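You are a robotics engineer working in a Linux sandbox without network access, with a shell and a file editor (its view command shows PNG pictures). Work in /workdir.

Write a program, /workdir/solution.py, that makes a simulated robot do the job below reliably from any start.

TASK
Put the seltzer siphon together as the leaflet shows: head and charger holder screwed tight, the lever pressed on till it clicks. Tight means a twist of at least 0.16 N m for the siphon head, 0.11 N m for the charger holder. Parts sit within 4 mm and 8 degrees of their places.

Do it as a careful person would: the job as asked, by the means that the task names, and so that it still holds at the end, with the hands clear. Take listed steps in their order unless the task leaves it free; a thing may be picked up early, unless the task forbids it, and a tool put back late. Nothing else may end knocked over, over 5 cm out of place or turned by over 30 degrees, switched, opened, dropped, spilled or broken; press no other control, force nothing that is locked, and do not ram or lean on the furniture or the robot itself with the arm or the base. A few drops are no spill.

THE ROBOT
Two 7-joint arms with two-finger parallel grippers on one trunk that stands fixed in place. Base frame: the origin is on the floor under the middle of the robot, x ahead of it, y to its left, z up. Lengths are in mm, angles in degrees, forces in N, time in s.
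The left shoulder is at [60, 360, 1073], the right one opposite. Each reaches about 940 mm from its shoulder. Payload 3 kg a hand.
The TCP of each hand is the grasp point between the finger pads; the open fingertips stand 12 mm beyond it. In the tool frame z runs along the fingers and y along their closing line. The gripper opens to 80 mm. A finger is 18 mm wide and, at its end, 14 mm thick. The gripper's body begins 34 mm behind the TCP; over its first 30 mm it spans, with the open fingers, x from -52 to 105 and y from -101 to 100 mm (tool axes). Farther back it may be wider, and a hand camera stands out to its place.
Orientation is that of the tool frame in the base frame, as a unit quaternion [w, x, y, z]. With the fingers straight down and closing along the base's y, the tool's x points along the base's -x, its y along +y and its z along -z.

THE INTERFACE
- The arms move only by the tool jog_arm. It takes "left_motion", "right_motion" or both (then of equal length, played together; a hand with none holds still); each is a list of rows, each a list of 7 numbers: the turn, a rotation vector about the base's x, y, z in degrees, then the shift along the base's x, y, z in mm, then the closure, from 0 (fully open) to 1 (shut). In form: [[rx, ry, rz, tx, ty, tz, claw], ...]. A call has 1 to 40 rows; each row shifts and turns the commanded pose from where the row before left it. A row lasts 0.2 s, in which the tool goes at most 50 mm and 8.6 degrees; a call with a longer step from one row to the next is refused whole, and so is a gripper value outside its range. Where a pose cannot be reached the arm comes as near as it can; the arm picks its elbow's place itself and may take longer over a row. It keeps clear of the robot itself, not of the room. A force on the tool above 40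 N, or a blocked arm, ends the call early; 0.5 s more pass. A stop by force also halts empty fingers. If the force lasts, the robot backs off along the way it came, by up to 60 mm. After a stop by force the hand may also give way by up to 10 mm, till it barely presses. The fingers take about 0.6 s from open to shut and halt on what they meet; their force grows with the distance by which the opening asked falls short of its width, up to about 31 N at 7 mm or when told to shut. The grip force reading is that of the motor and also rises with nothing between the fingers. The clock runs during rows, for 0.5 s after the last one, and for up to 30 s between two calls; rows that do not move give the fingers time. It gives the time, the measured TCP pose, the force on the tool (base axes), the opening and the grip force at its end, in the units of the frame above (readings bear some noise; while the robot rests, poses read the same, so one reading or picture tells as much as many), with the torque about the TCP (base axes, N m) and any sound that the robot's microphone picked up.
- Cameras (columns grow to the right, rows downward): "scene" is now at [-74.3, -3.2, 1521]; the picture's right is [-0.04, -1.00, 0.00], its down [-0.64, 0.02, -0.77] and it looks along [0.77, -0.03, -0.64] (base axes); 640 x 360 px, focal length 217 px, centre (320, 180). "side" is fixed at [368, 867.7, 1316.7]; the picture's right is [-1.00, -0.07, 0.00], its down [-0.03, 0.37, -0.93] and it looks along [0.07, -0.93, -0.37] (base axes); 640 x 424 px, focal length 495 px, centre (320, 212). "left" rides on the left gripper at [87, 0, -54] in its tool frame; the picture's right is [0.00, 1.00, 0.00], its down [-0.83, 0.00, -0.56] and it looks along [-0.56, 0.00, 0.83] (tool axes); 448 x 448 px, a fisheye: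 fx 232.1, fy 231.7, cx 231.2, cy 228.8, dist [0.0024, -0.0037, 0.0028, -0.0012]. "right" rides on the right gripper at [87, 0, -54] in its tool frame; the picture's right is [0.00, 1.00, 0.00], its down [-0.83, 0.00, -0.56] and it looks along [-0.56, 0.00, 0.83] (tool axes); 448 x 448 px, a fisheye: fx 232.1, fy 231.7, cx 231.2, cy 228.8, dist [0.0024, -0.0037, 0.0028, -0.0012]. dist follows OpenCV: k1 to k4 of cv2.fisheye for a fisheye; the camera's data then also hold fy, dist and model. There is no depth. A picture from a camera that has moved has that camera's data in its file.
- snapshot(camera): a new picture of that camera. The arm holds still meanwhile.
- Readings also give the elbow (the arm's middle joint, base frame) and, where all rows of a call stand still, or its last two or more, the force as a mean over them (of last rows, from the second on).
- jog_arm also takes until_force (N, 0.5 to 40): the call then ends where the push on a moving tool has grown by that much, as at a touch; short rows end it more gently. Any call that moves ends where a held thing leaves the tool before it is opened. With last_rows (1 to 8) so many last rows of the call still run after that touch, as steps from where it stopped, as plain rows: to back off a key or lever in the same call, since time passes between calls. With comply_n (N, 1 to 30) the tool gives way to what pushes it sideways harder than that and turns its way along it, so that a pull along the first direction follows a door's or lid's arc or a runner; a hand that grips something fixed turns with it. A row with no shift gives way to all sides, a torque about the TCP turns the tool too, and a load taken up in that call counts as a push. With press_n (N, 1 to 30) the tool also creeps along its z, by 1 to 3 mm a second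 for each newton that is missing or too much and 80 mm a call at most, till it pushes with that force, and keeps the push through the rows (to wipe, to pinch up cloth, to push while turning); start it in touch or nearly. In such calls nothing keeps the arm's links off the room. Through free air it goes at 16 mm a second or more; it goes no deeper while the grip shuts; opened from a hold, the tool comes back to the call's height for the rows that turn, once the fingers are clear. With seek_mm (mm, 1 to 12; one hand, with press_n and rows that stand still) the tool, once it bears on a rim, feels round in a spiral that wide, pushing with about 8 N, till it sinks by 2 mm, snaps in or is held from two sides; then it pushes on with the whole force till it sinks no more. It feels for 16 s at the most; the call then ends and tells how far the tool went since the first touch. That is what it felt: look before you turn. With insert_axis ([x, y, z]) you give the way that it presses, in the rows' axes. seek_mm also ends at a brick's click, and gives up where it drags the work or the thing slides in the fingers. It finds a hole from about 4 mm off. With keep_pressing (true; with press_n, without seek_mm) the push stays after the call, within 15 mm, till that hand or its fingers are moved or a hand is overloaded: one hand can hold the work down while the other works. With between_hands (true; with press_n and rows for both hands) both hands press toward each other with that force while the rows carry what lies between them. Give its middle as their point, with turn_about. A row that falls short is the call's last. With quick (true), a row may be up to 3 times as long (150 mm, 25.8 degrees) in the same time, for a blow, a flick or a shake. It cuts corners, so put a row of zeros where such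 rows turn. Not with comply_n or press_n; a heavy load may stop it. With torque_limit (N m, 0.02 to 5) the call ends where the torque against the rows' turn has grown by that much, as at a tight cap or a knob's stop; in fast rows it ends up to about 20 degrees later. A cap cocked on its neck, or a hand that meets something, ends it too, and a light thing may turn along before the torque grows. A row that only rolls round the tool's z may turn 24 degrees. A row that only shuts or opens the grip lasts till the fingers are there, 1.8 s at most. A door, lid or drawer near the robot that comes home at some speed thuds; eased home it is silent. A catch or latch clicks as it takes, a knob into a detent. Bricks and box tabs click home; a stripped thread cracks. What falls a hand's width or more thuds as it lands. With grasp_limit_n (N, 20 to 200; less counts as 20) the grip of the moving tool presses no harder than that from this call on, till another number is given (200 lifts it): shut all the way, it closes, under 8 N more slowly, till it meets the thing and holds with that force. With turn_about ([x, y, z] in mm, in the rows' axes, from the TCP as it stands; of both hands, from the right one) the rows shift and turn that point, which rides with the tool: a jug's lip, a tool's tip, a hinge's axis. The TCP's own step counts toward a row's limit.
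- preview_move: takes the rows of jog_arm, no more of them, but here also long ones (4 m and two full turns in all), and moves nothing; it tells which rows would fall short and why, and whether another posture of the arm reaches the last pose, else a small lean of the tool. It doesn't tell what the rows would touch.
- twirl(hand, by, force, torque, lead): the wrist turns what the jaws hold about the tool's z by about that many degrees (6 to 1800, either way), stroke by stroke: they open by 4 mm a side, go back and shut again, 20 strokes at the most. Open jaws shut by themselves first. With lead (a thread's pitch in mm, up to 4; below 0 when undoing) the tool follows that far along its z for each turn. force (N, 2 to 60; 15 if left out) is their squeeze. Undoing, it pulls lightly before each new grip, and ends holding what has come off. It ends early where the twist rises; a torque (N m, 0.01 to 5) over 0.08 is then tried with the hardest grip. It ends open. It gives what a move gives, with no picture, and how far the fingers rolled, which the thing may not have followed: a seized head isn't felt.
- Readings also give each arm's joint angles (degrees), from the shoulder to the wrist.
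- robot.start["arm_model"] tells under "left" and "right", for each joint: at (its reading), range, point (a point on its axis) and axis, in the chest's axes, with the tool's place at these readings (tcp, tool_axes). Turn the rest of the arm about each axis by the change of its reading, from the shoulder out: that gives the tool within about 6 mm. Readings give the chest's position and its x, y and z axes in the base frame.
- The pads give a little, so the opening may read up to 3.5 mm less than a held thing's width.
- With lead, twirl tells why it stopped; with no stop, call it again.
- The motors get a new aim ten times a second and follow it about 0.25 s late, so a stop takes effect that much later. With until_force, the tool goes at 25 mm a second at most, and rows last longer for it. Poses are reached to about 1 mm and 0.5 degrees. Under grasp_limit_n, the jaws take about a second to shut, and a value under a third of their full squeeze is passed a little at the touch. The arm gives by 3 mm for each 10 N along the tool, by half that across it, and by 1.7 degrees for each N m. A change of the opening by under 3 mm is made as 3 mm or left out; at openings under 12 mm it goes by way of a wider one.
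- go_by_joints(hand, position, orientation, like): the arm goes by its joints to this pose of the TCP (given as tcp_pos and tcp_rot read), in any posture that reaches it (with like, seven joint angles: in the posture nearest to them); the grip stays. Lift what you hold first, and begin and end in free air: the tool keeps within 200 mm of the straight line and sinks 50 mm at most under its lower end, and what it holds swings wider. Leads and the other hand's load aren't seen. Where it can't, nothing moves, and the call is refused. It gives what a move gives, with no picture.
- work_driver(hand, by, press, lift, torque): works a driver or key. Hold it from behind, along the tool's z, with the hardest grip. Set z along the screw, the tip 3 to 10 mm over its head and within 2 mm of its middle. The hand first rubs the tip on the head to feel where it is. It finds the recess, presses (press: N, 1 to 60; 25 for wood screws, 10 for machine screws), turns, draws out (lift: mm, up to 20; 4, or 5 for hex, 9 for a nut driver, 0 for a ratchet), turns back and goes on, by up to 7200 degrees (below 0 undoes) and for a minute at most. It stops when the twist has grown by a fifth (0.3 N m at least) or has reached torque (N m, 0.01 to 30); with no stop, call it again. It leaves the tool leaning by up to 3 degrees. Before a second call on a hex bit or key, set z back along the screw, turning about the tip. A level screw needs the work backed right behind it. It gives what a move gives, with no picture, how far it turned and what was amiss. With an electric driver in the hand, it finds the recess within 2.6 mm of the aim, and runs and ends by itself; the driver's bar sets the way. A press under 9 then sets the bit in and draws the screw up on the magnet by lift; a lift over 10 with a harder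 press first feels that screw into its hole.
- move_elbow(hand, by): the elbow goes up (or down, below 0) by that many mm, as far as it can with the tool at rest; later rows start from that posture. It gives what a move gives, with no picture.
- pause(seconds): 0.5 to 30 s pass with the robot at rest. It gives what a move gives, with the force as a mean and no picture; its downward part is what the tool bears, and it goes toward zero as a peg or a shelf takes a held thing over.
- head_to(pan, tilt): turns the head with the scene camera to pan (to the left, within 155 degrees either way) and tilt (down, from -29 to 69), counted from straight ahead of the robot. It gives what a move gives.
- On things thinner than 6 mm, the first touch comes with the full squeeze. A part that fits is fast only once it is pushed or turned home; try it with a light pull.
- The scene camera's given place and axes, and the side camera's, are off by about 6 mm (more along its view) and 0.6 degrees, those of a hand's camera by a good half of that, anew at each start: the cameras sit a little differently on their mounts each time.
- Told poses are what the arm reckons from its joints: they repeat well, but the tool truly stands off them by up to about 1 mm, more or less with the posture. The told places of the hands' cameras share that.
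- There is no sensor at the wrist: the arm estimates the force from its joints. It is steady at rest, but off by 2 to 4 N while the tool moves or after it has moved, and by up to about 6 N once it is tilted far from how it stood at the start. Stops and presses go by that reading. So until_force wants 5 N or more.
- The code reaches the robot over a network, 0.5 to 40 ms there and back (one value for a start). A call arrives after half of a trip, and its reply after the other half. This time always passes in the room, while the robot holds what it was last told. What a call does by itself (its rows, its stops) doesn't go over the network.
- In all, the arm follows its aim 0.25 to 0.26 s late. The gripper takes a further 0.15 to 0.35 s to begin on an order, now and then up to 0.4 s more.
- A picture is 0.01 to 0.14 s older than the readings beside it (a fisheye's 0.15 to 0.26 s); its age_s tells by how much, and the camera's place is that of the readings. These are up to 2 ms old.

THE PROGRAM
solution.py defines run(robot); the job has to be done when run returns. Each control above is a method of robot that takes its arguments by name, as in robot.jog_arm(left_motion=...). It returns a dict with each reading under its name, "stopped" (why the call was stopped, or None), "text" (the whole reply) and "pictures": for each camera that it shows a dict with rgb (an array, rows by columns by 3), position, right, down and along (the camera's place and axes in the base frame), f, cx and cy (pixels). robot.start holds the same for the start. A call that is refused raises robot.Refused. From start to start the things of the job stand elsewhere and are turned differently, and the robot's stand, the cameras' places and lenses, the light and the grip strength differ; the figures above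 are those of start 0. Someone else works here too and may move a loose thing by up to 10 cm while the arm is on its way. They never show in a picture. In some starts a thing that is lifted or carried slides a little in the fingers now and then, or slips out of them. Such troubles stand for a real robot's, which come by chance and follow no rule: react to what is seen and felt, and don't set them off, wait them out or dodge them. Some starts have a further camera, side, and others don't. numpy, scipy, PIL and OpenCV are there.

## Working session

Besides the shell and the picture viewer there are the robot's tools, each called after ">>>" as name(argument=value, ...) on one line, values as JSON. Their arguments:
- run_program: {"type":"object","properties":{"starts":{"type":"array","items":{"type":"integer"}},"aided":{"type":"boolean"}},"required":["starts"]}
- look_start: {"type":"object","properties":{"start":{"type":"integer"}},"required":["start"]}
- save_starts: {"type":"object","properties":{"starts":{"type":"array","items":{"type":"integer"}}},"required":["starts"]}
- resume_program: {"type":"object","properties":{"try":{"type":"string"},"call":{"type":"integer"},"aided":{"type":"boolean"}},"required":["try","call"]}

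Start 0 reads:
time: 0.0
left_tcp_pos: [554.1, 149.7, 1111.8]
left_tcp_rot: [0.0, 0.0, 1.0, 0.0]
left_contact_force: [0.0, 0.0, 0.0]
left_moment: [0.0, 0.0, 0.0]
left_opening: 80.0
left_grip_force: 0.1
left_joint angles: [17.6, -3.4, 5.3, 116.5, 0.4, 66.9, 22.8]
left_elbow: [117.9, 334.0, 1393.1]
right_tcp_pos: [528.2, -354.5, 1056.0]
right_tcp_rot: [0.001, 0.0, 1.0, 0.0]
right_contact_force: [0.0, 0.0, 0.0]
right_moment: [0.0, 0.0, 0.0]
right_opening: 80.0
right_grip_force: 0.1
right_joint angles: [0.9, -12.6, -0.3, 135.1, 0.0, 57.5, 0.7]
right_elbow: [71.8, -360.0, 1398.9]
chest position: [0.0, -0.1, 1073.0]
chest axes: [[1.0, 0.0, 0.0], [0.0, 1.0, 0.0], [0.0, 0.0, 1.0]]
head pan, tilt: [-2.0, 39.7]
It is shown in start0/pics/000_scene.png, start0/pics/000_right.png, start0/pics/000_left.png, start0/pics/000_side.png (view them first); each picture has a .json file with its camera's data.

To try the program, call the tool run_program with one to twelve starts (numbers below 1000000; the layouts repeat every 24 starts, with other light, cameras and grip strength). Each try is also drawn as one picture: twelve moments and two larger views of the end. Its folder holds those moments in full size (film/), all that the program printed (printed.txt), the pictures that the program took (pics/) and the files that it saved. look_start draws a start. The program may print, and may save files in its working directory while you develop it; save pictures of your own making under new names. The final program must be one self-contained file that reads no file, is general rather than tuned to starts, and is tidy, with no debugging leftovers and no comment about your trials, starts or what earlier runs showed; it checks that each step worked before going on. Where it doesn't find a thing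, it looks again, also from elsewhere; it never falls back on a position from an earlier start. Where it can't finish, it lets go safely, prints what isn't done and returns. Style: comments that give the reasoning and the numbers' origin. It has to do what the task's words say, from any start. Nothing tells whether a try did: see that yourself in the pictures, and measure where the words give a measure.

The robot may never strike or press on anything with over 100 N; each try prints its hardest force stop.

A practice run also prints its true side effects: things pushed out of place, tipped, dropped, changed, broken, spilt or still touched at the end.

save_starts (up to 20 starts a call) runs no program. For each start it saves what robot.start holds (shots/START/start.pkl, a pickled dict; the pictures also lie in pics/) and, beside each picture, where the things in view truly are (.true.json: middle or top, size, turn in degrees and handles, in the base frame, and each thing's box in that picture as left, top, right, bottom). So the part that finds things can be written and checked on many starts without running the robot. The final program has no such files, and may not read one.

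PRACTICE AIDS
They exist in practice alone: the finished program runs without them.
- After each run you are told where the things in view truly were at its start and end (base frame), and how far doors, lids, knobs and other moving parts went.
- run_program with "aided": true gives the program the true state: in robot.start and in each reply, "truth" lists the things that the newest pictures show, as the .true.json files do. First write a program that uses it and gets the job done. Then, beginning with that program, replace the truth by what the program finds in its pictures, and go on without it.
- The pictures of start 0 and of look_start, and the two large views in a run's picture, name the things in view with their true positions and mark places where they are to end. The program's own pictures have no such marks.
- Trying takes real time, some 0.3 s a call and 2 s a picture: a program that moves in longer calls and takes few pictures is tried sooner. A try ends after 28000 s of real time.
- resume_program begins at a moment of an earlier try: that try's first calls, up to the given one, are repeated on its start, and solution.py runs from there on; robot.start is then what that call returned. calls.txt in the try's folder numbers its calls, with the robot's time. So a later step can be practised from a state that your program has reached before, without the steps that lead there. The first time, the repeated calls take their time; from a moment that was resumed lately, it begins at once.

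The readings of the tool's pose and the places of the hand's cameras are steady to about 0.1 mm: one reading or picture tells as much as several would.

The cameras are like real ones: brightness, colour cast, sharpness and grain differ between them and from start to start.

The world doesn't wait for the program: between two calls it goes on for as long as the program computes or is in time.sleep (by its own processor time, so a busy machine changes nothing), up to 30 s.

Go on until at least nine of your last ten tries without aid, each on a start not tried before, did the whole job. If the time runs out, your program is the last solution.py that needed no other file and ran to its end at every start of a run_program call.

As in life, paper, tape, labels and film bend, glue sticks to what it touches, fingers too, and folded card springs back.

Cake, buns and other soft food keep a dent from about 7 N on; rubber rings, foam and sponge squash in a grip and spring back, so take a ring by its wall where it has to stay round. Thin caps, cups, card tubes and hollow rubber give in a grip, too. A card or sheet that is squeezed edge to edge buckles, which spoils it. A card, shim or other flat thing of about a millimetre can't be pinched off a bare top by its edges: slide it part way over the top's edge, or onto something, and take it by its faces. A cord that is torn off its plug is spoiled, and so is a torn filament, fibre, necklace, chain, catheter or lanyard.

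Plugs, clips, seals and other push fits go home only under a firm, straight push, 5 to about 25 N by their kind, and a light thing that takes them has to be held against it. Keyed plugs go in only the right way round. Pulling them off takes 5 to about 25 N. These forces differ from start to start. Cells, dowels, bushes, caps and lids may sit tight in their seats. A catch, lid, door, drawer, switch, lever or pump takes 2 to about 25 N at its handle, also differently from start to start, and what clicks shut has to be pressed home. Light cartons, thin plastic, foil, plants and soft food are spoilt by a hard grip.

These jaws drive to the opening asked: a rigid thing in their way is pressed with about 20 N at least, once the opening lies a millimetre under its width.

```bash
cd /workdir; ls -laR . | head -50; cat start0/pics/*.json; nproc; python3 -c "import cv2, numpy, scipy; print(cv2.__version__, numpy.__version__, scipy.__version__)"
```

```text
.:
total 16
drwxr-xr-x  4 agent agent 4096 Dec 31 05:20 .
drwxr-xr-x 22 root  root  4096 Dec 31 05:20 ..
drwxr-xr-x  2 agent agent 4096 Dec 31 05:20 pics
drwxr-xr-x  3 agent agent 4096 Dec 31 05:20 start0

./pics:
total 8
drwxr-xr-x 2 agent agent 4096 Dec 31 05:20 .
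drwxr-xr-x 4 agent agent 4096 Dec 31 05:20 ..

./start0:
total 12
drwxr-xr-x 3 agent agent 4096 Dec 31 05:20 .
drwxr-xr-x 4 agent agent 4096 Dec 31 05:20 ..
drwxr-xr-x 2 agent agent 4096 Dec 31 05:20 pics

./start0/pics:
total 1292
drwxr-xr-x 2 agent agent   4096 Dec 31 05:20 .
drwxr-xr-x 3 agent agent   4096 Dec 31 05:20 ..
-rw-r--r-- 1 agent agent    270 Jan  1  1970 000_left.json
-rw-r--r-- 1 agent agent 267513 Jan  1  1970 000_left.png
-rw-r--r-- 1 agent agent    271 Jan  1  1970 000_right.json
-rw-r--r-- 1 agent agent 244987 Jan  1  1970 000_right.png
-rw-r--r-- 1 agent agent    195 Jan  1  1970 000_scene.json
-rw-r--r-- 1 agent agent 317023 Jan  1  1970 000_scene.png
-rw-r--r-- 1 agent agent    195 Jan  1  1970 000_side.json
-rw-r--r-- 1 agent agent 460314 Jan  1  1970 000_side.png
{"position": [467.4, 149.0, 1165.1], "right": [-0.001, 1.0, -0.0004], "down": [0.8261, 0.0011, 0.5635], "along": [0.5635, 0.0003, -0.8261], "f": 232.1, "cx": 231.2, "cy": 228.8, "fy": 231.7, "dist": [0.0024, -0.0037, 0.0028, -0.0012], "model": "fisheye", "age_s": 0.237}{"position": [440.6, -355.3, 1110.1], "right": [-0.0007, 1.0, 0.0004], "down": [0.8254, 0.0004, 0.5646], "along": [0.5646, 0.0008, -0.8254], "f": 232.1, "cx": 231.2, "cy": 228.8, "fy": 231.7, "dist": [0.0024, -0.0037, 0.0028, -0.0012], "model": "fisheye", "age_s": 0.184}{"position": [-74.3, -3.2, 1521.0], "right": [-0.035, -0.9994, 0.0], "down": [-0.6382, 0.0223, -0.7696], "along": [0.7691, -0.0269, -0.6385], "f": 217.1, "cx": 320.0, "cy": 180.0, "age_s": 0.055}{"position": [368.0, 867.7, 1316.7], "right": [-0.9974, -0.0724, 0.0], "down": [-0.0266, 0.3666, -0.93], "along": [0.0674, -0.9276, -0.3675], "f": 494.8, "cx": 320.0, "cy": 212.0, "age_s": 0.089}2
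4.12.0 2.3.5 1.16.1
```

View /workdir/start0/pics/000_scene.png

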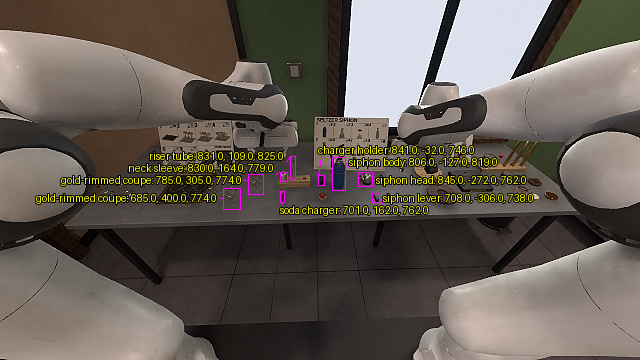

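View /workdir/start0/pics/000_right.png

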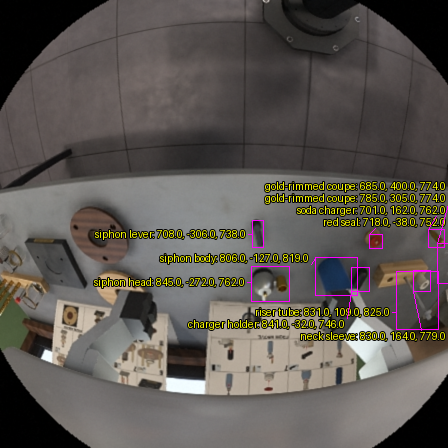

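View /workdir/start0/pics/000_left.png

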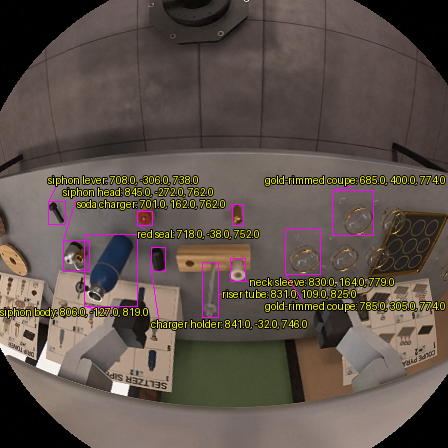

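View /workdir/start0/pics/000_side.png

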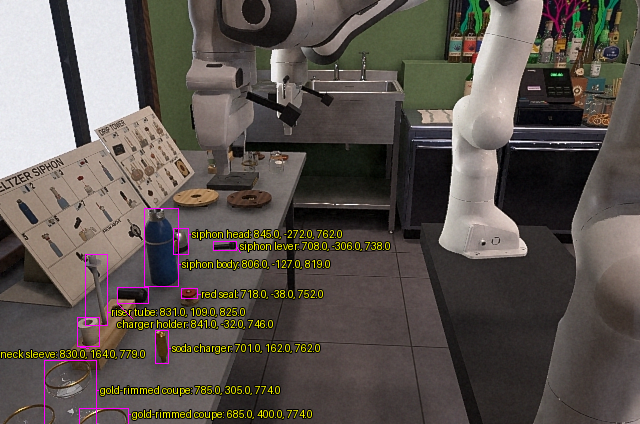

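>>> save_starts(starts=[0,1,2,3,4,5,6,7,8,9,10,11])

```text
shots/0: start.pkl, pics/000_scene.true.json, pics/000_right.true.json, pics/000_left.true.json, pics/000_side.true.json
shots/1: start.pkl, pics/000_scene.true.json, pics/000_right.true.json, pics/000_left.true.json, pics/000_side.true.json
shots/2: start.pkl, pics/000_scene.true.json, pics/000_right.true.json, pics/000_left.true.json, pics/000_side.true.json
shots/3: start.pkl, pics/000_scene.true.json, pics/000_right.true.json, pics/000_left.true.json, pics/000_side.true.json
shots/4: start.pkl, pics/000_scene.true.json, pics/000_right.true.json, pics/000_left.true.json, pics/000_side.true.json
shots/5: start.pkl, pics/000_scene.true.json, pics/000_right.true.json, pics/000_left.true.json, pics/000_side.true.json
shots/6: start.pkl, pics/000_scene.true.json, pics/000_right.true.json, pics/000_left.true.json, pics/000_side.true.json
shots/7: start.pkl, pics/000_scene.true.json, pics/000_right.true.json, pics/000_left.true.json, pics/000_side.true.json
shots/8: start.pkl, pics/000_scene.true.json, pics/000_right.true.json, pics/000_left.true.json, pics/000_side.true.json
shots/9: start.pkl, pics/000_scene.true.json, pics/000_right.true.json, pics/000_left.true.json, pics/000_side.true.json
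shots/10: start.pkl, pics/000_scene.true.json, pics/000_right.true.json, pics/000_left.true.json, pics/000_side.true.json
shots/11: start.pkl, pics/000_scene.true.json, pics/000_right.true.json, pics/000_left.true.json, pics/000_side.true.json
```

>>> look_start(start=1)

```text
time: 0.0
left_tcp_pos: [498.1, 271.4, 1045.9]
left_tcp_rot: [0.0, 0.0, 1.0, 0.0]
left_contact_force: [0.0, 0.0, 0.0]
left_moment: [0.0, 0.0, 0.0]
left_opening: 79.9
left_grip_force: 0.0
left_joint angles: [5.1, -15.7, 6.1, 139.7, 2.0, 55.9, 9.8]
left_elbow: [52.8, 351.9, 1399.0]
right_tcp_pos: [538.1, -183.4, 1124.2]
right_tcp_rot: [0.0, 0.001, 1.0, 0.0]
right_contact_force: [0.0, 0.0, 0.0]
right_moment: [0.0, 0.0, 0.0]
right_opening: 79.9
right_grip_force: 0.0
right_joint angles: [14.5, -8.5, 5.4, 120.4, 0.9, 68.1, 19.7]
right_elbow: [90.8, -343.9, 1398.1]
chest position: [0.2, -0.0, 1073.0]
chest axes: [[1.0, -0.0004, 0.0], [0.0004, 1.0, 0.0], [0.0, 0.0, 1.0]]
head pan, tilt: [-0.2, 41.2]
pictures: runs/002_start1/pics/000_scene.png, runs/002_start1/pics/000_right.png, runs/002_start1/pics/000_left.png, runs/002_start1/pics/000_side.png
```

```bash
cd /workdir; ls -R shots/0; for c in scene left; do cat shots/0/pics/000_$c.true.json; echo; done; python3 -c "
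import pickle
d=pickle.load(open('shots/0/start.pkl','rb'))
for k,v in d.items():
    if k=='pictures':
        for c,p in v.items(): print(c,{a:(b.shape if hasattr(b,'shape') and a=='rgb' else b) for a,b in p.items()})
    else: print(k,v)
"
```

```text
shots/0:
pics
start.pkl

shots/0/pics:
000_left.json
000_left.png
000_left.true.json
000_right.json
000_right.png
000_right.true.json
000_scene.json
000_scene.png
000_scene.true.json
000_side.json
000_side.png
000_side.true.json
{"time_s": 0.0, "things": [{"name": "siphon body", "centre": [806.0, -127.0, 819.0], "size": [62.0, 62.0, 178.0], "yaw": 88.0, "tilt": 0, "foot_top_z": [730.0, 908.0], "box": [332, 157, 345, 190]}, {"name": "neck sleeve", "centre": [830.0, 164.0, 779.0], "size": [33.0, 33.0, 59.0], "yaw": -88.0, "tilt": 0, "foot_top_z": [750.0, 809.0], "box": [280, 172, 287, 181]}, {"name": "red seal", "centre": [718.0, -38.0, 752.0], "size": [33.0, 33.0, 5.0], "yaw": -102.0, "tilt": 0, "foot_top_z": [750.0, 755.0]}, {"name": "riser tube", "centre": [831.0, 109.0, 825.0], "size": [27.0, 27.0, 178.0], "yaw": -88.0, "tilt": 0, "foot_top_z": [736.0, 914.0], "box": [290, 156, 295, 179]}, {"name": "soda charger", "centre": [701.0, 162.0, 762.0], "size": [18.0, 18.0, 65.0], "yaw": -98.0, "tilt": 0, "foot_top_z": [730.0, 795.0], "box": [280, 191, 284, 202]}, {"name": "siphon head", "centre": [845.0, -272.0, 762.0], "size": [86.0, 76.0, 64.0], "yaw": 6.0, "tilt": 0, "foot_top_z": [730.0, 794.0], "box": [358, 172, 372, 186]}, {"name": "siphon lever", "centre": [708.0, -306.0, 738.0], "size": [62.0, 19.0, 17.0], "yaw": -167.0, "tilt": 0, "foot_top_z": [730.0, 747.0], "box": [372, 193, 379, 202]}, {"name": "charger holder", "centre": [841.0, -32.0, 746.0], "size": [32.0, 32.0, 58.0], "yaw": 176.0, "tilt": 90, "foot_top_z":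 [730.0, 762.0], "box": [318, 175, 324, 185]}, {"name": "gold-rimmed coupe", "centre": [785.0, 305.0, 774.0], "size": [62.0, 62.0, 88.0], "yaw": -90.0, "tilt": 0, "foot_top_z": [730.0, 818.0], "box": [248, 174, 263, 194]}, {"name": "gold-rimmed coupe", "centre": [685.0, 400.0, 774.0], "size": [62.0, 62.0, 88.0], "yaw": -90.0, "tilt": 0, "foot_top_z": [730.0, 818.0], "box": [223, 188, 240, 209]}]}
{"time_s": 0.0, "things": [{"name": "siphon body", "centre": [806.0, -127.0, 819.0], "size": [62.0, 62.0, 178.0], "yaw": 88.0, "tilt": 0, "foot_top_z": [730.0, 908.0], "box": [84, 234, 137, 306]}, {"name": "neck sleeve", "centre": [830.0, 164.0, 779.0], "size": [33.0, 33.0, 59.0], "yaw": -88.0, "tilt": 0, "foot_top_z": [750.0, 809.0], "box": [230, 258, 245, 281]}, {"name": "red seal", "centre": [718.0, -38.0, 752.0], "size": [33.0, 33.0, 5.0], "yaw": -102.0, "tilt": 0, "foot_top_z": [750.0, 755.0], "box": [137, 211, 152, 225]}, {"name": "riser tube", "centre": [831.0, 109.0, 825.0], "size": [27.0, 27.0, 178.0], "yaw": -88.0, "tilt": 0, "foot_top_z": [736.0, 914.0], "box": [202, 262, 218, 317]}, {"name": "soda charger", "centre": [701.0, 162.0, 762.0], "size": [18.0, 18.0, 65.0], "yaw": -98.0, "tilt": 0, "foot_top_z": [730.0, 795.0], "box": [232, 204, 243, 225]}, {"name": "siphon head", "centre": [845.0, -272.0, 762.0], "size": [86.0, 76.0, 64.0], "yaw": 6.0, "tilt": 0, "foot_top_z": [730.0, 794.0], "box": [63, 240, 89, 271]}, {"name": "siphon lever", "centre": [708.0, -306.0, 738.0], "size": [62.0, 19.0, 17.0], "yaw": -167.0, "tilt": 0, "foot_top_z": [730.0, 747.0], "box": [48, 201, 65, 224]}, {"name": "charger holder", "centre": [841.0, -32.0, 746.0], "size": [32.0, 32.0, 58.0], "yaw": 176.0, "tilt": 90, "foot_top_z": [730.0, 762.0], "box": [151, 247, 165, 271]}, {"name": "gold-rimmed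 coupe", "centre": [785.0, 305.0, 774.0], "size": [62.0, 62.0, 88.0], "yaw": -90.0, "tilt": 0, "foot_top_z": [730.0, 818.0], "box": [285, 229, 320, 274]}, {"name": "gold-rimmed coupe", "centre": [685.0, 400.0, 774.0], "size": [62.0, 62.0, 88.0], "yaw": -90.0, "tilt": 0, "foot_top_z": [730.0, 818.0], "box": [332, 190, 373, 235]}]}
stopped None
text time: 0.0
left_tcp_pos: [554.1, 149.7, 1111.8]
left_tcp_rot: [0.0, 0.0, 1.0, 0.0]
left_contact_force: [0.0, 0.0, 0.0]
left_moment: [0.0, 0.0, 0.0]
left_opening: 80.0
left_grip_force: 0.1
left_joint angles: [17.6, -3.4, 5.3, 116.5, 0.4, 66.9, 22.8]
left_elbow: [117.9, 334.0, 1393.1]
right_tcp_pos: [528.2, -354.5, 1056.0]
right_tcp_rot: [0.001, 0.0, 1.0, 0.0]
right_contact_force: [0.0, 0.0, 0.0]
right_moment: [0.0, 0.0, 0.0]
right_opening: 80.0
right_grip_force: 0.1
right_joint angles: [0.9, -12.6, -0.3, 135.1, 0.0, 57.5, 0.7]
right_elbow: [71.8, -360.0, 1398.9]
chest position: [0.0, -0.1, 1073.0]
chest axes: [[1.0, 0.0, 0.0], [0.0, 1.0, 0.0], [0.0, 0.0, 1.0]]
head pan, tilt: [-2.0, 39.7]
time 0.0
left_tcp_pos [554.1, 149.7, 1111.8]
left_tcp_rot [0.0, 0.0, 1.0, 0.0]
left_contact_force [0.0, 0.0, 0.0]
left_moment [0.0, 0.0, 0.0]
left_opening 80.0
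left_grip_force 0.1
left_joint angles [17.6, -3.4, 5.3, 116.5, 0.4, 66.9, 22.8]
left_elbow [117.9, 334.0, 1393.1]
right_tcp_pos [528.2, -354.5, 1056.0]
right_tcp_rot [0.001, 0.0, 1.0, 0.0]
right_contact_force [0.0, 0.0, 0.0]
right_moment [0.0, 0.0, 0.0]
right_opening 80.0
right_grip_force 0.1
right_joint angles [0.9, -12.6, -0.3, 135.1, 0.0, 57.5, 0.7]
right_elbow [71.8, -360.0, 1398.9]
chest position [0.0, -0.1, 1073.0]
chest axes [[1.0, 0.0, 0.0], [0.0, 1.0, 0.0], [0.0, 0.0, 1.0]]
head pan, tilt [-2.0, 39.7]
scene {'position': array([ -74.3,   -3.2, 1521. ]), 'right': array([-0.035 , -0.9994,  0.    ]), 'down': array([-0.6382,  0.0223, -0.7696]), 'along': array([ 0.7691, -0.0269, -0.6385]), 'f': 217.1, 'cx': 320.0, 'cy': 180.0, 'age_s': 0.055, 'rgb': (360, 640, 3)}
right {'position': array([ 440.6, -355.3, 1110.1]), 'right': array([-7.e-04,  1.e+00,  4.e-04]), 'down': array([8.254e-01, 4.000e-04, 5.646e-01]), 'along': array([ 5.646e-01,  8.000e-04, -8.254e-01]), 'f': 232.1, 'cx': 231.2, 'cy': 228.8, 'fy': 231.7, 'dist': array([ 0.0024, -0.0037,  0.0028, -0.0012]), 'model': 'fisheye', 'age_s': 0.184, 'rgb': (448, 448, 3)}
left {'position': array([ 467.4,  149. , 1165.1]), 'right': array([-1.e-03,  1.e+00, -4.e-04]), 'down': array([0.8261, 0.0011, 0.5635]), 'along': array([ 5.635e-01,  3.000e-04, -8.261e-01]), 'f': 232.1, 'cx': 231.2, 'cy': 228.8, 'fy': 231.7, 'dist': array([ 0.0024, -0.0037,  0.0028, -0.0012]), 'model': 'fisheye', 'age_s': 0.237, 'rgb': (448, 448, 3)}
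side {'position': array([ 368. ,  867.7, 1316.7]), 'right': array([-0.9974, -0.0724,  0.    ]), 'down': array([-0.0266,  0.3666, -0.93  ]), 'along': array([ 0.0674, -0.9276, -0.3675]), 'f': 494.8, 'cx': 320.0, 'cy': 212.0, 'age_s': 0.089, 'rgb': (424, 640, 3)}
arm_model {'left': {'at': [17.59, -3.44, 5.34, 116.5, 0.35, 66.93, 22.8], 'range': [[-164.0, 164.0], [-99.0, 99.0], [-164.0, 164.0], [6.0, 174.0], [-164.0, 164.0], [-33.0, 179.0], [-209.0, 119.0]], 'point': [[60.0, 360.0, 0.0], [60.0, 360.0, 0.0], [41.9, 365.7, 315.4], [117.8, 333.6, 320.4], [473.1, 183.8, 245.7], [473.1, 183.8, 245.7], [554.2, 149.8, 138.7]], 'axis': [[0.0, 0.0, -1.0], [0.3022, 0.9533, 0.0], [0.0572, -0.0181, -0.9982], [0.3894, 0.921, 0.0056], [-0.8482, 0.3563, 0.392], [0.3872, 0.922, -0.0001], [0.0001, 0.0001, 1.0]], 'slides': [False, False, False, False, False, False, False], 'tcp': [554.2, 149.8, 38.7], 'tool_axes': [[-1.0, -0.0004, 0.0001], [-0.0004, 1.0, -0.0001], [-0.0001, -0.0001, -1.0]]}, 'right': {'at': [0.94, -12.6, -0.26, 135.06, -0.03, 57.47, 0.69], 'range': [[-164.0, 164.0], [-99.0, 99.0], [-164.0, 164.0], [6.0, 174.0], [-164.0, 164.0], [-33.0, 179.0], [-209.0, 119.0]], 'point': [[60.0, -360.0, 0.0], [60.0, -360.0, 0.0], [-8.9, -361.1, 308.4], [71.6, -360.2, 326.4], [439.8, -355.7, 189.9], [439.8, -355.7, 189.9], [528.0, -354.5, 83.0]], 'axis': [[0.0, 0.0, 1.0], [-0.0163, 0.9999, 0.0], [-0.2181, -0.0036, 0.9759], [-0.0119, 0.9999, 0.001], [0.8437, 0.0106, -0.5367], [-0.0122, 0.9999, 0.0006], [0.0012, 0.0006, -1.0]], 'slides': [False, False, False, False, False, False, False], 'tcp': [528.1, -354.5, -17.0], 'tool_axes': [[-1.0, -0.0001, -0.0012], [-0.0001, 1.0, 0.0006], [0.0012, 0.0006, -1.0]]}}
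```

View /workdir/runs/002_start1/pics/000_side.png

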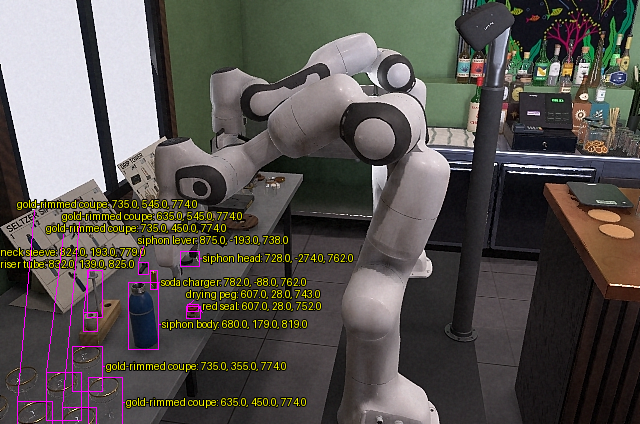

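View /workdir/runs/002_start1/pics/000_scene.png

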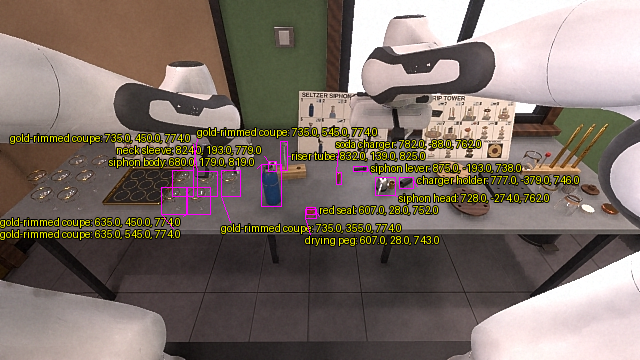

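>>> save_starts(starts=[12,13,14,15,16,17,18,19,20,21,22,23])

```text
shots/12: start.pkl, pics/000_scene.true.json, pics/000_right.true.json, pics/000_left.true.json, pics/000_side.true.json
shots/13: start.pkl, pics/000_scene.true.json, pics/000_right.true.json, pics/000_left.true.json, pics/000_side.true.json
shots/14: start.pkl, pics/000_scene.true.json, pics/000_right.true.json, pics/000_left.true.json, pics/000_side.true.json
shots/15: start.pkl, pics/000_scene.true.json, pics/000_right.true.json, pics/000_left.true.json, pics/000_side.true.json
shots/16: start.pkl, pics/000_scene.true.json, pics/000_right.true.json, pics/000_left.true.json, pics/000_side.true.json
shots/17: start.pkl, pics/000_scene.true.json, pics/000_right.true.json, pics/000_left.true.json, pics/000_side.true.json
shots/18: start.pkl, pics/000_scene.true.json, pics/000_right.true.json, pics/000_left.true.json, pics/000_side.true.json
shots/19: start.pkl, pics/000_scene.true.json, pics/000_right.true.json, pics/000_left.true.json, pics/000_side.true.json
shots/20: start.pkl, pics/000_scene.true.json, pics/000_right.true.json, pics/000_left.true.json, pics/000_side.true.json
shots/21: start.pkl, pics/000_scene.true.json, pics/000_right.true.json, pics/000_left.true.json, pics/000_side.true.json
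shots/22: start.pkl, pics/000_scene.true.json, pics/000_right.true.json, pics/000_left.true.json, pics/000_side.true.json
shots/23: start.pkl, pics/000_scene.true.json, pics/000_right.true.json, pics/000_left.true.json, pics/000_side.true.json
```

```bash
cd /workdir; mkdir -p dev; cat > dev/truth.py <<'E'
import json,glob,pickle
def truth(s):
    T={}
    for f in glob.glob(f'/workdir/shots/{s}/pics/*.true.json'):
        for t in json.load(open(f))['things']:
            T[(t['name'],tuple(t['centre']))]=t
    return list(T.values())
if __name__=='__main__':
    for s in range(24):
        d=pickle.load(open(f'/workdir/shots/{s}/start.pkl','rb'))
        print('==',s,d['left_tcp_pos'],d['right_tcp_pos'],d['chest position'],list(d['pictures']),d['pictures']['scene']['f'],d['pictures']['left']['f'], d['pictures']['scene']['position'])
        for t in sorted(truth(s),key=lambda t:t['name']):
            if 'coupe' in t['name']: continue
            print('   ',t['name'],[int(v) for v in t['centre']],[int(v) for v in t['size']],t['yaw'],t['tilt'],t['foot_top_z'],{k:v for k,v in t.items() if k not in('name','centre','size','yaw','tilt','foot_top_z','box')} or '')
E
python3 dev/truth.py | head -150
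```

```text
== 0 [554.1, 149.7, 1111.8] [528.2, -354.5, 1056.0] [0.0, -0.1, 1073.0] ['scene', 'right', 'left', 'side'] 217.1 232.1 [ -74.3   -3.2 1521. ]
    charger holder [841, -32, 746] [32, 32, 58] 176.0 90 [730.0, 762.0] 
    neck sleeve [830, 164, 779] [33, 33, 59] -88.0 0 [750.0, 809.0] 
    red seal [718, -38, 752] [33, 33, 5] -102.0 0 [750.0, 755.0] 
    riser tube [831, 109, 825] [27, 27, 178] -88.0 0 [736.0, 914.0] 
    siphon body [806, -127, 819] [62, 62, 178] 88.0 0 [730.0, 908.0] 
    siphon head [845, -272, 762] [86, 76, 64] 6.0 0 [730.0, 794.0] 
    siphon lever [708, -306, 738] [62, 19, 17] -167.0 0 [730.0, 747.0] 
    soda charger [701, 162, 762] [18, 18, 65] -98.0 0 [730.0, 795.0] 
== 1 [498.1, 271.4, 1045.9] [538.1, -183.4, 1124.2] [0.2, -0.0, 1073.0] ['scene', 'right', 'left', 'side'] 270.3 232.1 [-7.5300e+01 -3.0000e-01  1.5187e+03]
    charger holder [777, -379, 746] [32, 32, 58] -56.0 90 [730.0, 762.0] 
    drying peg [607, 28, 743] [40, 40, 27] -105.0 0 [730.0, 757.0] 
    neck sleeve [824, 193, 779] [33, 33, 59] -81.0 0 [750.0, 809.0] 
    red seal [607, 28, 752] [33, 33, 5] -105.0 0 [750.0, 755.0] 
    riser tube [832, 139, 825] [27, 27, 178] -81.0 0 [736.0, 914.0] 
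    siphon body [680, 179, 819] [62, 62, 178] -62.0 0 [730.0, 908.0] 
    siphon head [728, -274, 762] [86, 76, 64] 157.0 0 [730.0, 794.0] 
    siphon lever [875, -193, 738] [62, 19, 17] -82.0 0 [730.0, 747.0] 
    soda charger [782, -88, 762] [18, 18, 65] -5.0 0 [730.0, 795.0] 
== 2 [591.5, 136.6, 1123.6] [478.7, -198.5, 1148.5] [0.0, -0.1, 1073.0] ['scene', 'right', 'left', 'side'] 269.7 232.1 [-7.7400e+01 -1.2000e+00  1.5149e+03]
    charger holder [788, -219, 746] [32, 32, 58] 162.0 90 [730.0, 762.0] 
    drying peg [726, 55, 743] [40, 40, 27] -76.0 0 [730.0, 757.0] 
    neck sleeve [845, 64, 779] [33, 33, 59] -102.0 0 [750.0, 809.0] 
    red seal [726, 55, 752] [33, 33, 5] -76.0 0 [750.0, 755.0] 
    riser tube [835, 9, 825] [27, 27, 178] -102.0 1 [736.0, 914.0] 
    siphon body [597, -19, 819] [62, 62, 178] -67.0 0 [730.0, 908.0] 
    siphon head [724, -83, 762] [86, 76, 64] -166.0 0 [730.0, 794.0] 
    siphon lever [817, -146, 738] [62, 19, 17] 74.0 0 [730.0, 747.0] 
    soda charger [676, -172, 762] [18, 18, 65] -17.0 0 [730.0, 795.0] 
== 3 [557.2, 287.7, 1108.6] [596.6, -198.3, 1080.4] [0.1, -0.0, 1073.1] ['scene', 'right', 'left', 'side'] 225.3 232.1 [-7.6300e+01  4.0000e-01  1.5168e+03]
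    charger holder [747, -333, 746] [32, 32, 58] -111.0 90 [730.0, 762.0] 
    drying peg [632, -2, 743] [40, 40, 27] -83.0 0 [730.0, 757.0] 
    neck sleeve [815, 179, 779] [33, 33, 59] -112.0 0 [750.0, 809.0] 
    red seal [632, -2, 752] [33, 33, 5] -83.0 0 [750.0, 755.0] 
    riser tube [796, 127, 825] [27, 27, 178] -112.0 1 [736.0, 914.0] 
    siphon body [609, 140, 819] [62, 62, 178] 47.0 0 [730.0, 908.0] 
    siphon head [718, -53, 762] [86, 76, 64] 93.0 0 [730.0, 794.0] 
    siphon lever [752, -198, 738] [62, 19, 17] 179.0 0 [730.0, 747.0] 
    soda charger [880, -133, 762] [18, 18, 65] 17.0 0 [730.0, 795.0] 
== 4 [674.4, 120.0, 1049.5] [564.2, -377.0, 1103.6] [-0.1, 0.1, 1073.0] ['scene', 'right', 'left', 'side'] 227.2 232.1 [ -77.2  -10.2 1516.3]
    charger holder [601, -121, 746] [32, 32, 58] -49.0 90 [730.0, 762.0] 
    drying block [839, 74, 750] [170, 50, 40] -106.0 0 [730.0, 770.0] 
    drying peg [646, 36, 743] [40, 40, 27] -121.0 0 [730.0, 757.0] 
    neck sleeve [854, 127, 779] [33, 33, 59] -106.0 0 [750.0, 809.0] 
    red seal [646, 36, 752] [33, 33, 5] -121.0 0 [750.0, 755.0] 
    riser tube [839, 74, 825] [27, 27, 178] -106.0 0 [736.0, 914.0] 
    siphon body [752, -95, 819] [62, 62, 178] 120.0 0 [730.0, 908.0] 
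    siphon head [779, -313, 762] [86, 76, 64] -134.0 0 [730.0, 794.0] 
    siphon lever [600, -270, 738] [62, 19, 17] 10.0 0 [730.0, 747.0] 
    soda charger [580, -49, 762] [18, 18, 65] 50.0 0 [730.0, 795.0] 
== 5 [479.4, 215.2, 1069.2] [510.1, -262.6, 1097.4] [0.1, 0.1, 1073.0] ['scene', 'right', 'left', 'side'] 270.2 232.1 [ -73.6    3.6 1516.8]
    charger holder [765, -147, 746] [32, 32, 58] -75.0 90 [730.0, 762.0] 
    drying block [788, 162, 750] [170, 50, 40] -67.0 0 [730.0, 770.0] 
    drying peg [662, 47, 743] [40, 40, 27] -117.0 0 [730.0, 757.0] 
    neck sleeve [766, 212, 779] [33, 33, 59] -67.0 0 [750.0, 809.0] 
    red seal [662, 47, 752] [33, 33, 5] -117.0 0 [750.0, 755.0] 
    riser tube [788, 162, 825] [27, 27, 178] -67.0 0 [736.0, 914.0] 
    siphon body [765, -4, 819] [62, 62, 178] -49.0 0 [730.0, 908.0] 
    siphon head [651, -91, 762] [86, 76, 64] -178.0 0 [730.0, 794.0] 
    siphon lever [687, 147, 738] [62, 19, 17] -61.0 0 [730.0, 747.0] 
    soda charger [823, -91, 762] [18, 18, 65] -166.0 0 [730.0, 795.0] 
== 6 [590.4, 269.5, 1139.3] [585.5, -322.8, 1118.0] [0.1, -0.0, 1072.9] ['scene', 'right', 'left', 'side'] 283.1 232.1 [ -75.5   -5.1 1518.7]
    charger holder [696, -142, 746] [32, 32, 58] -9.0 90 [730.0, 762.0] 
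    neck sleeve [813, 152, 779] [33, 33, 59] -94.0 0 [750.0, 809.0] 
    red seal [736, 56, 752] [33, 33, 5] -104.0 0 [750.0, 755.0] 
    riser tube [810, 97, 825] [27, 27, 178] -94.0 0 [736.0, 914.0] 
    siphon body [805, -63, 819] [62, 62, 178] -105.0 0 [730.0, 908.0] 
    siphon head [776, -308, 762] [86, 76, 64] 43.0 0 [730.0, 794.0] 
    siphon lever [655, 5, 738] [62, 19, 17] 177.0 0 [730.0, 747.0] 
    soda charger [671, -74, 762] [18, 18, 65] 125.0 0 [730.0, 795.0] 
== 7 [651.2, 231.2, 1069.5] [529.2, -309.8, 1104.6] [-0.2, 0.1, 1072.9] ['scene', 'right', 'left', 'side'] 236.6 232.1 [ -80.7  -17.1 1512.2]
    charger holder [852, -247, 746] [32, 32, 58] 51.0 90 [730.0, 762.0] 
    drying block [832, 139, 750] [170, 50, 40] -53.0 0 [730.0, 770.0] 
    drying peg [644, 92, 743] [40, 40, 27] -108.0 0 [730.0, 757.0] 
    neck sleeve [799, 183, 779] [33, 33, 59] -53.0 0 [750.0, 809.0] 
    red seal [644, 92, 752] [33, 33, 5] -108.0 0 [750.0, 755.0] 
    riser tube [833, 139, 825] [27, 27, 178] -53.0 0 [736.0, 914.0] 
    siphon body [720, -72, 819] [62, 62, 178] -124.0 0 [730.0, 908.0] 
    siphon head [736, -220, 762] [86, 76, 64] -149.0 0 [730.0, 794.0] 
    siphon lever [726, -395, 738] [62, 19, 17] 42.0 0 [730.0, 747.0] 
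    soda charger [620, 12, 762] [18, 18, 65] -113.0 0 [730.0, 795.0] 
== 8 [409.3, 593.7, 1088.6] [482.2, -364.6, 1140.9] [-0.1, 0.1, 1072.9] ['scene', 'right', 'left', 'side'] 292.9 232.1 [ -76.3  -11.1 1518.3]
    charger holder [776, -113, 746] [32, 32, 58] 12.0 90 [730.0, 762.0] 
    neck sleeve [768, 68, 779] [33, 33, 59] -67.0 0 [750.0, 809.0] 
    red seal [682, 49, 752] [33, 33, 5] -84.0 0 [750.0, 755.0] 
    riser tube [789, 17, 825] [27, 27, 178] -67.0 0 [736.0, 914.0] 
    siphon body [649, -303, 819] [62, 62, 178] 19.0 0 [730.0, 908.0] 
    siphon head [796, -276, 762] [86, 76, 64] 94.0 0 [730.0, 794.0] 
    siphon lever [685, -160, 738] [62, 19, 17] 66.0 0 [730.0, 747.0] 
    soda charger [828, 151, 762] [18, 18, 65] -146.0 0 [730.0, 795.0] 
== 9 [526.1, 196.5, 1078.9] [464.9, -241.6, 1065.9] [0.0, 0.1, 1073.1] ['scene', 'right', 'left', 'side'] 226.2 232.1 [ -79.3   -9.2 1512.5]
    charger holder [646, -170, 746] [32, 32, 58] -37.0 90 [730.0, 762.0] 
    drying peg [685, 71, 743] [40, 40, 27] -87.0 0 [730.0, 757.0] 
    neck sleeve [884, 193, 779] [33, 33, 59] -100.0 0 [750.0, 809.0] 
    red seal [685, 71, 752] [33, 33, 5] -87.0 0 [750.0, 755.0] 
    riser tube [875, 139, 825] [27, 27, 178] -100.0 0 [736.0, 914.0] 
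    siphon body [613, 20, 819] [62, 62, 178] 87.0 0 [730.0, 908.0] 
    siphon head [765, -149, 762] [86, 76, 64] 96.0 0 [730.0, 794.0] 
    siphon lever [681, -40, 738] [62, 19, 17] 75.0 0 [730.0, 747.0] 
    soda charger [735, -68, 762] [18, 18, 65] -179.0 0 [730.0, 795.0] 
== 10 [636.5, 148.3, 1128.5] [560.9, -359.6, 1080.9] [-0.1, 0.1, 1073.0] ['scene', 'right', 'left', 'side'] 224.9 232.1 [ -76.3   -9.2 1517.9]
    charger holder [655, -269, 746] [32, 32, 58] -66.0 90 [730.0, 762.0] 
    drying peg [670, 16, 743] [40, 40, 27] -50.0 0 [730.0, 757.0] 
    neck sleeve [897, 142, 779] [33, 33, 59] -87.0 0 [750.0, 809.0] 
    red seal [670, 16, 752] [33, 33, 5] -50.0 0 [750.0, 755.0] 
    riser tube [899, 87, 825] [27, 27, 178] -87.0 0 [736.0, 914.0] 
    siphon body [792, -172, 819] [62, 62, 178] -55.0 0 [730.0, 908.0] 
    siphon head [760, -408, 762] [86, 76, 64] 163.0 0 [730.0, 794.0] 
    siphon lever [747, -70, 738] [62, 19, 17] -109.0 0 [730.0, 747.0] 
    soda charger [806, -94, 762] [18, 18, 65] -158.0 0 [730.0, 795.0] 
== 11 [484.9, 20.4, 1058.9] [457.7, -333.9, 1078.1] [0.0, 0.0, 1072.9] ['scene', 'right', 'left', 'side'] 232.6 232.1 [ -77.8  -18.7 1517.9]
    charger holder [725, -305, 746] [32, 32, 58] 148.0 90 [730.0, 762.0] 
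    drying block [774, 8, 750] [170, 50, 40] -87.0 0 [730.0, 770.0] 
    drying peg [631, -161, 743] [40, 40, 27] -117.0 0 [730.0, 757.0] 
    neck sleeve [771, 63, 779] [33, 33, 59] -87.0 0 [750.0, 809.0] 
    red seal [631, -161, 752] [33, 33, 5] -117.0 0 [750.0, 755.0] 
    riser tube [774, 8, 825] [27, 27, 178] -87.0 0 [736.0, 914.0] 
    siphon body [773, -188, 819] [62, 62, 178] -16.0 0 [730.0, 908.0] 
    siphon head [708, -463, 762] [86, 76, 64] -144.0 0 [730.0, 794.0] 
    siphon lever [630, -330, 738] [62, 19, 17] -164.0 0 [730.0, 747.0] 
    soda charger [830, -270, 762] [18, 18, 65] -20.0 0 [730.0, 795.0] 
== 12 [525.2, 207.6, 1065.8] [561.3, -259.9, 1107.9] [0.1, -0.1, 1073.1] ['scene', 'right', 'left', 'side'] 294.3 232.1 [ -72.1   -4.6 1508. ]
    charger holder [794, -255, 746] [32, 32, 58] 88.0 90 [730.0, 762.0] 
    dark shelf ring [660, -500, 747] [147, 148, 10] -90.0 0 [742.0, 752.0] 
    drying peg [765, 150, 743] [40, 40, 27] -111.0 0 [730.0, 757.0] 
    neck sleeve [844, 221, 779] [33, 33, 59] -69.0 0 [750.0, 809.0] 
    red seal [765, 150, 752] [33, 33, 5] -111.0 0 [750.0, 755.0] 
    riser tube [864, 170, 825] [27, 27, 178] -69.0 0 [736.0, 914.0] 
    siphon body [633, -67, 819] [62, 62, 178] 149.0 0 [730.0, 908.0] 
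    siphon head [747, -119, 762] [86, 76, 64] -6.0 0 [730.0, 794.0] 
    siphon lever [649, -197, 738] [62, 19, 17] -134.0 0 [730.0, 747.0] 
    soda charger [612, 60, 762] [18, 18, 65] 4.0 0 [730.0, 795.0] 
== 13 [607.8, 265.7, 1135.4] [471.6, -270.5, 1042.6] [0.1, 0.1, 1073.1] ['scene', 'right', 'left', 'side'] 230.6 232.1 [-7.6600e+01 -7.0000e-01  1.5164e+03]
    charger holder [770, -231, 746] [32, 32, 58] 134.0 90 [730.0, 762.0] 
    drying block [773, 145, 750] [170, 50, 40] -89.0 0 [730.0, 770.0] 
    drying peg [596, -9, 743] [40, 40, 27] -90.0 0 [730.0, 757.0] 
    neck sleeve [772, 200, 779] [33, 33, 59] -89.0 0 [750.0, 809.0] 
    red seal [596, -9, 752] [33, 33, 5] -90.0 0 [750.0, 755.0] 
    riser tube [773, 145, 825] [27, 27, 178] -89.0 0 [736.0, 914.0] 
    siphon body [807, -131, 819] [62, 62, 178] 164.0 0 [730.0, 908.0] 
    siphon head [641, -222, 762] [86, 76, 64] 84.0 0 [730.0, 794.0] 
    siphon lever [776, -19, 738] [62, 19, 17] 143.0 0 [730.0, 747.0] 
    soda charger [707, 149, 762] [18, 18, 65] 46.0 0 [730.0, 795.0] 
== 14 [527.7, 302.8, 1111.2] [524.9, -212.2, 1066.7] [0.1, 0.0, 1073.0] ['scene', 'right', 'left', 'side'] 241.2 232.1 [ -78.9   -2.  1512.3]
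    charger holder [679, 36, 746] [32, 32, 58] -29.0 90 [730.0, 762.0] 
    neck sleeve [797, 295, 779] [33, 33, 59] -76.0 0 [750.0, 809.0] 
    red seal [778, 106, 752] [33, 33, 5] -79.0 0 [750.0, 755.0] 
    riser tube [811, 241, 825] [27, 27, 178] -76.0 0 [736.0, 914.0] 
    siphon body [621, 118, 819] [62, 62, 178] 99.0 0 [730.0, 908.0] 
    siphon head [798, -132, 762] [86, 76, 64] -14.0 0 [730.0, 794.0] Exception ignored on flushing sys.stdout:
BrokenPipeError: [Errno 32] Broken pipe
```

```bash
cd /workdir; cat > dev/plot_layouts.py <<'E'
import sys; sys.path.insert(0,'/workdir/dev')
from truth import truth
import numpy as np, cv2, pickle
S=0.36
tiles=[]
col={'siphon body':(200,60,0),'neck sleeve':(160,160,160),'red seal':(0,0,255),'riser tube':(0,160,0),'soda charger':(0,160,200),'siphon head':(150,0,150),'siphon lever':(0,0,0),'charger holder':(80,80,0)}
for s in range(24):
    im=np.full((int(500*S),int(1050*S),3),255,np.uint8)
    P=lambda x,y:(int((470-y)*S),int((1000-x)*S))
    cv2.line(im,P(500,0),P(1000,0),(220,220,220))
    for t in truth(s):
        c=t['centre']; a=np.radians(t['yaw']); sx,sy=t['size'][:2]
        if t['name']=='charger holder': sx=58
        n=t['name']
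        if n=='riser tube':
            pts=[P(c[0]+u*85*np.cos(a)-v*25*np.sin(a),c[1]+u*85*np.sin(a)+v*25*np.cos(a)) for u,v in((1,1),(1,-1),(-1,-1),(-1,1))]
            cv2.polylines(im,[np.array(pts)],True,(60,140,200))
        if sx==sy: cv2.circle(im,P(*c[:2]),int(sx/2*S),col.get(n,(200,200,200)),-1 if n in col else 1)
        else:
            pts=[P(c[0]+u*sx/2*np.cos(a)-v*sy/2*np.sin(a),c[1]+u*sx/2*np.sin(a)+v*sy/2*np.cos(a)) for u,v in((1,1),(1,-1),(-1,-1),(-1,1))]
            cv2.polylines(im,[np.array(pts)],True,col.get(n,(200,200,200)))
    cv2.putText(im,str(s),(3,14),0,.5,(0,0,0)); cv2.rectangle(im,(0,0),(im.shape[1]-1,im.shape[0]-1),(0,0,0))
    tiles.append(im)
cv2.imwrite('/workdir/dev/layouts.png',np.vstack([np.hstack(tiles[i*4:i*4+4]) for i in range(6)]))
import collections
R=collections.defaultdict(list)
for s in range(24):
    for t in truth(s): R[t['name']].append(t['centre']+t['size'])
for k,v in R.items(): v=np.array(v); print(k,len(v),v.min(0),v.max(0))
E
python3 dev/plot_layouts.py
```

```text
siphon body 24 [ 597. -303.  819.   62.   62.  178.] [807. 179. 819.  62.  62. 178.]
neck sleeve 24 [766. -32. 779.  33.  33.  59.] [897. 318. 779.  33.  33.  59.]
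red seal 24 [ 596. -161.  752.   33.   33.    5.] [778. 150. 752.  33.  33.   5.]
riser tube 24 [766. -87. 825.  27.  27. 178.] [899. 262. 825.  27.  27. 178.]
soda charger 24 [ 580. -270.  762.   18.   18.   65.] [880. 162. 762.  18.  18.  65.]
siphon head 24 [ 641. -602.  762.   86.   76.   64.] [845.  38. 762.  86.  76.  64.]
siphon lever 24 [ 586. -395.  738.   62.   19.   17.] [875. 147. 738.  62.  19.  17.]
charger holder 24 [ 601. -379.  746.   32.   32.   58.] [877.  41. 746.  32.  32.  58.]
gold-rimmed coupe 64 [635. 155. 774.  62.  62.  88.] [835. 550. 774.  62.  62.  88.]
drying peg 19 [ 596. -161.  743.   40.   40.   27.] [765. 150. 743.  40.  40.  27.]
drying block 11 [766.   8. 750. 170.  50.  40.] [852. 263. 750. 170.  50.  40.]
dark shelf ring 3 [ 660. -500.  747.  147.  148.   10.] [ 660. -500.  747.  147.  148.   10.]
shelf rest 2 [ 660. -500.  736.   88.  100.   12.] [ 660. -500.  736.   88.  100.   12.]
```

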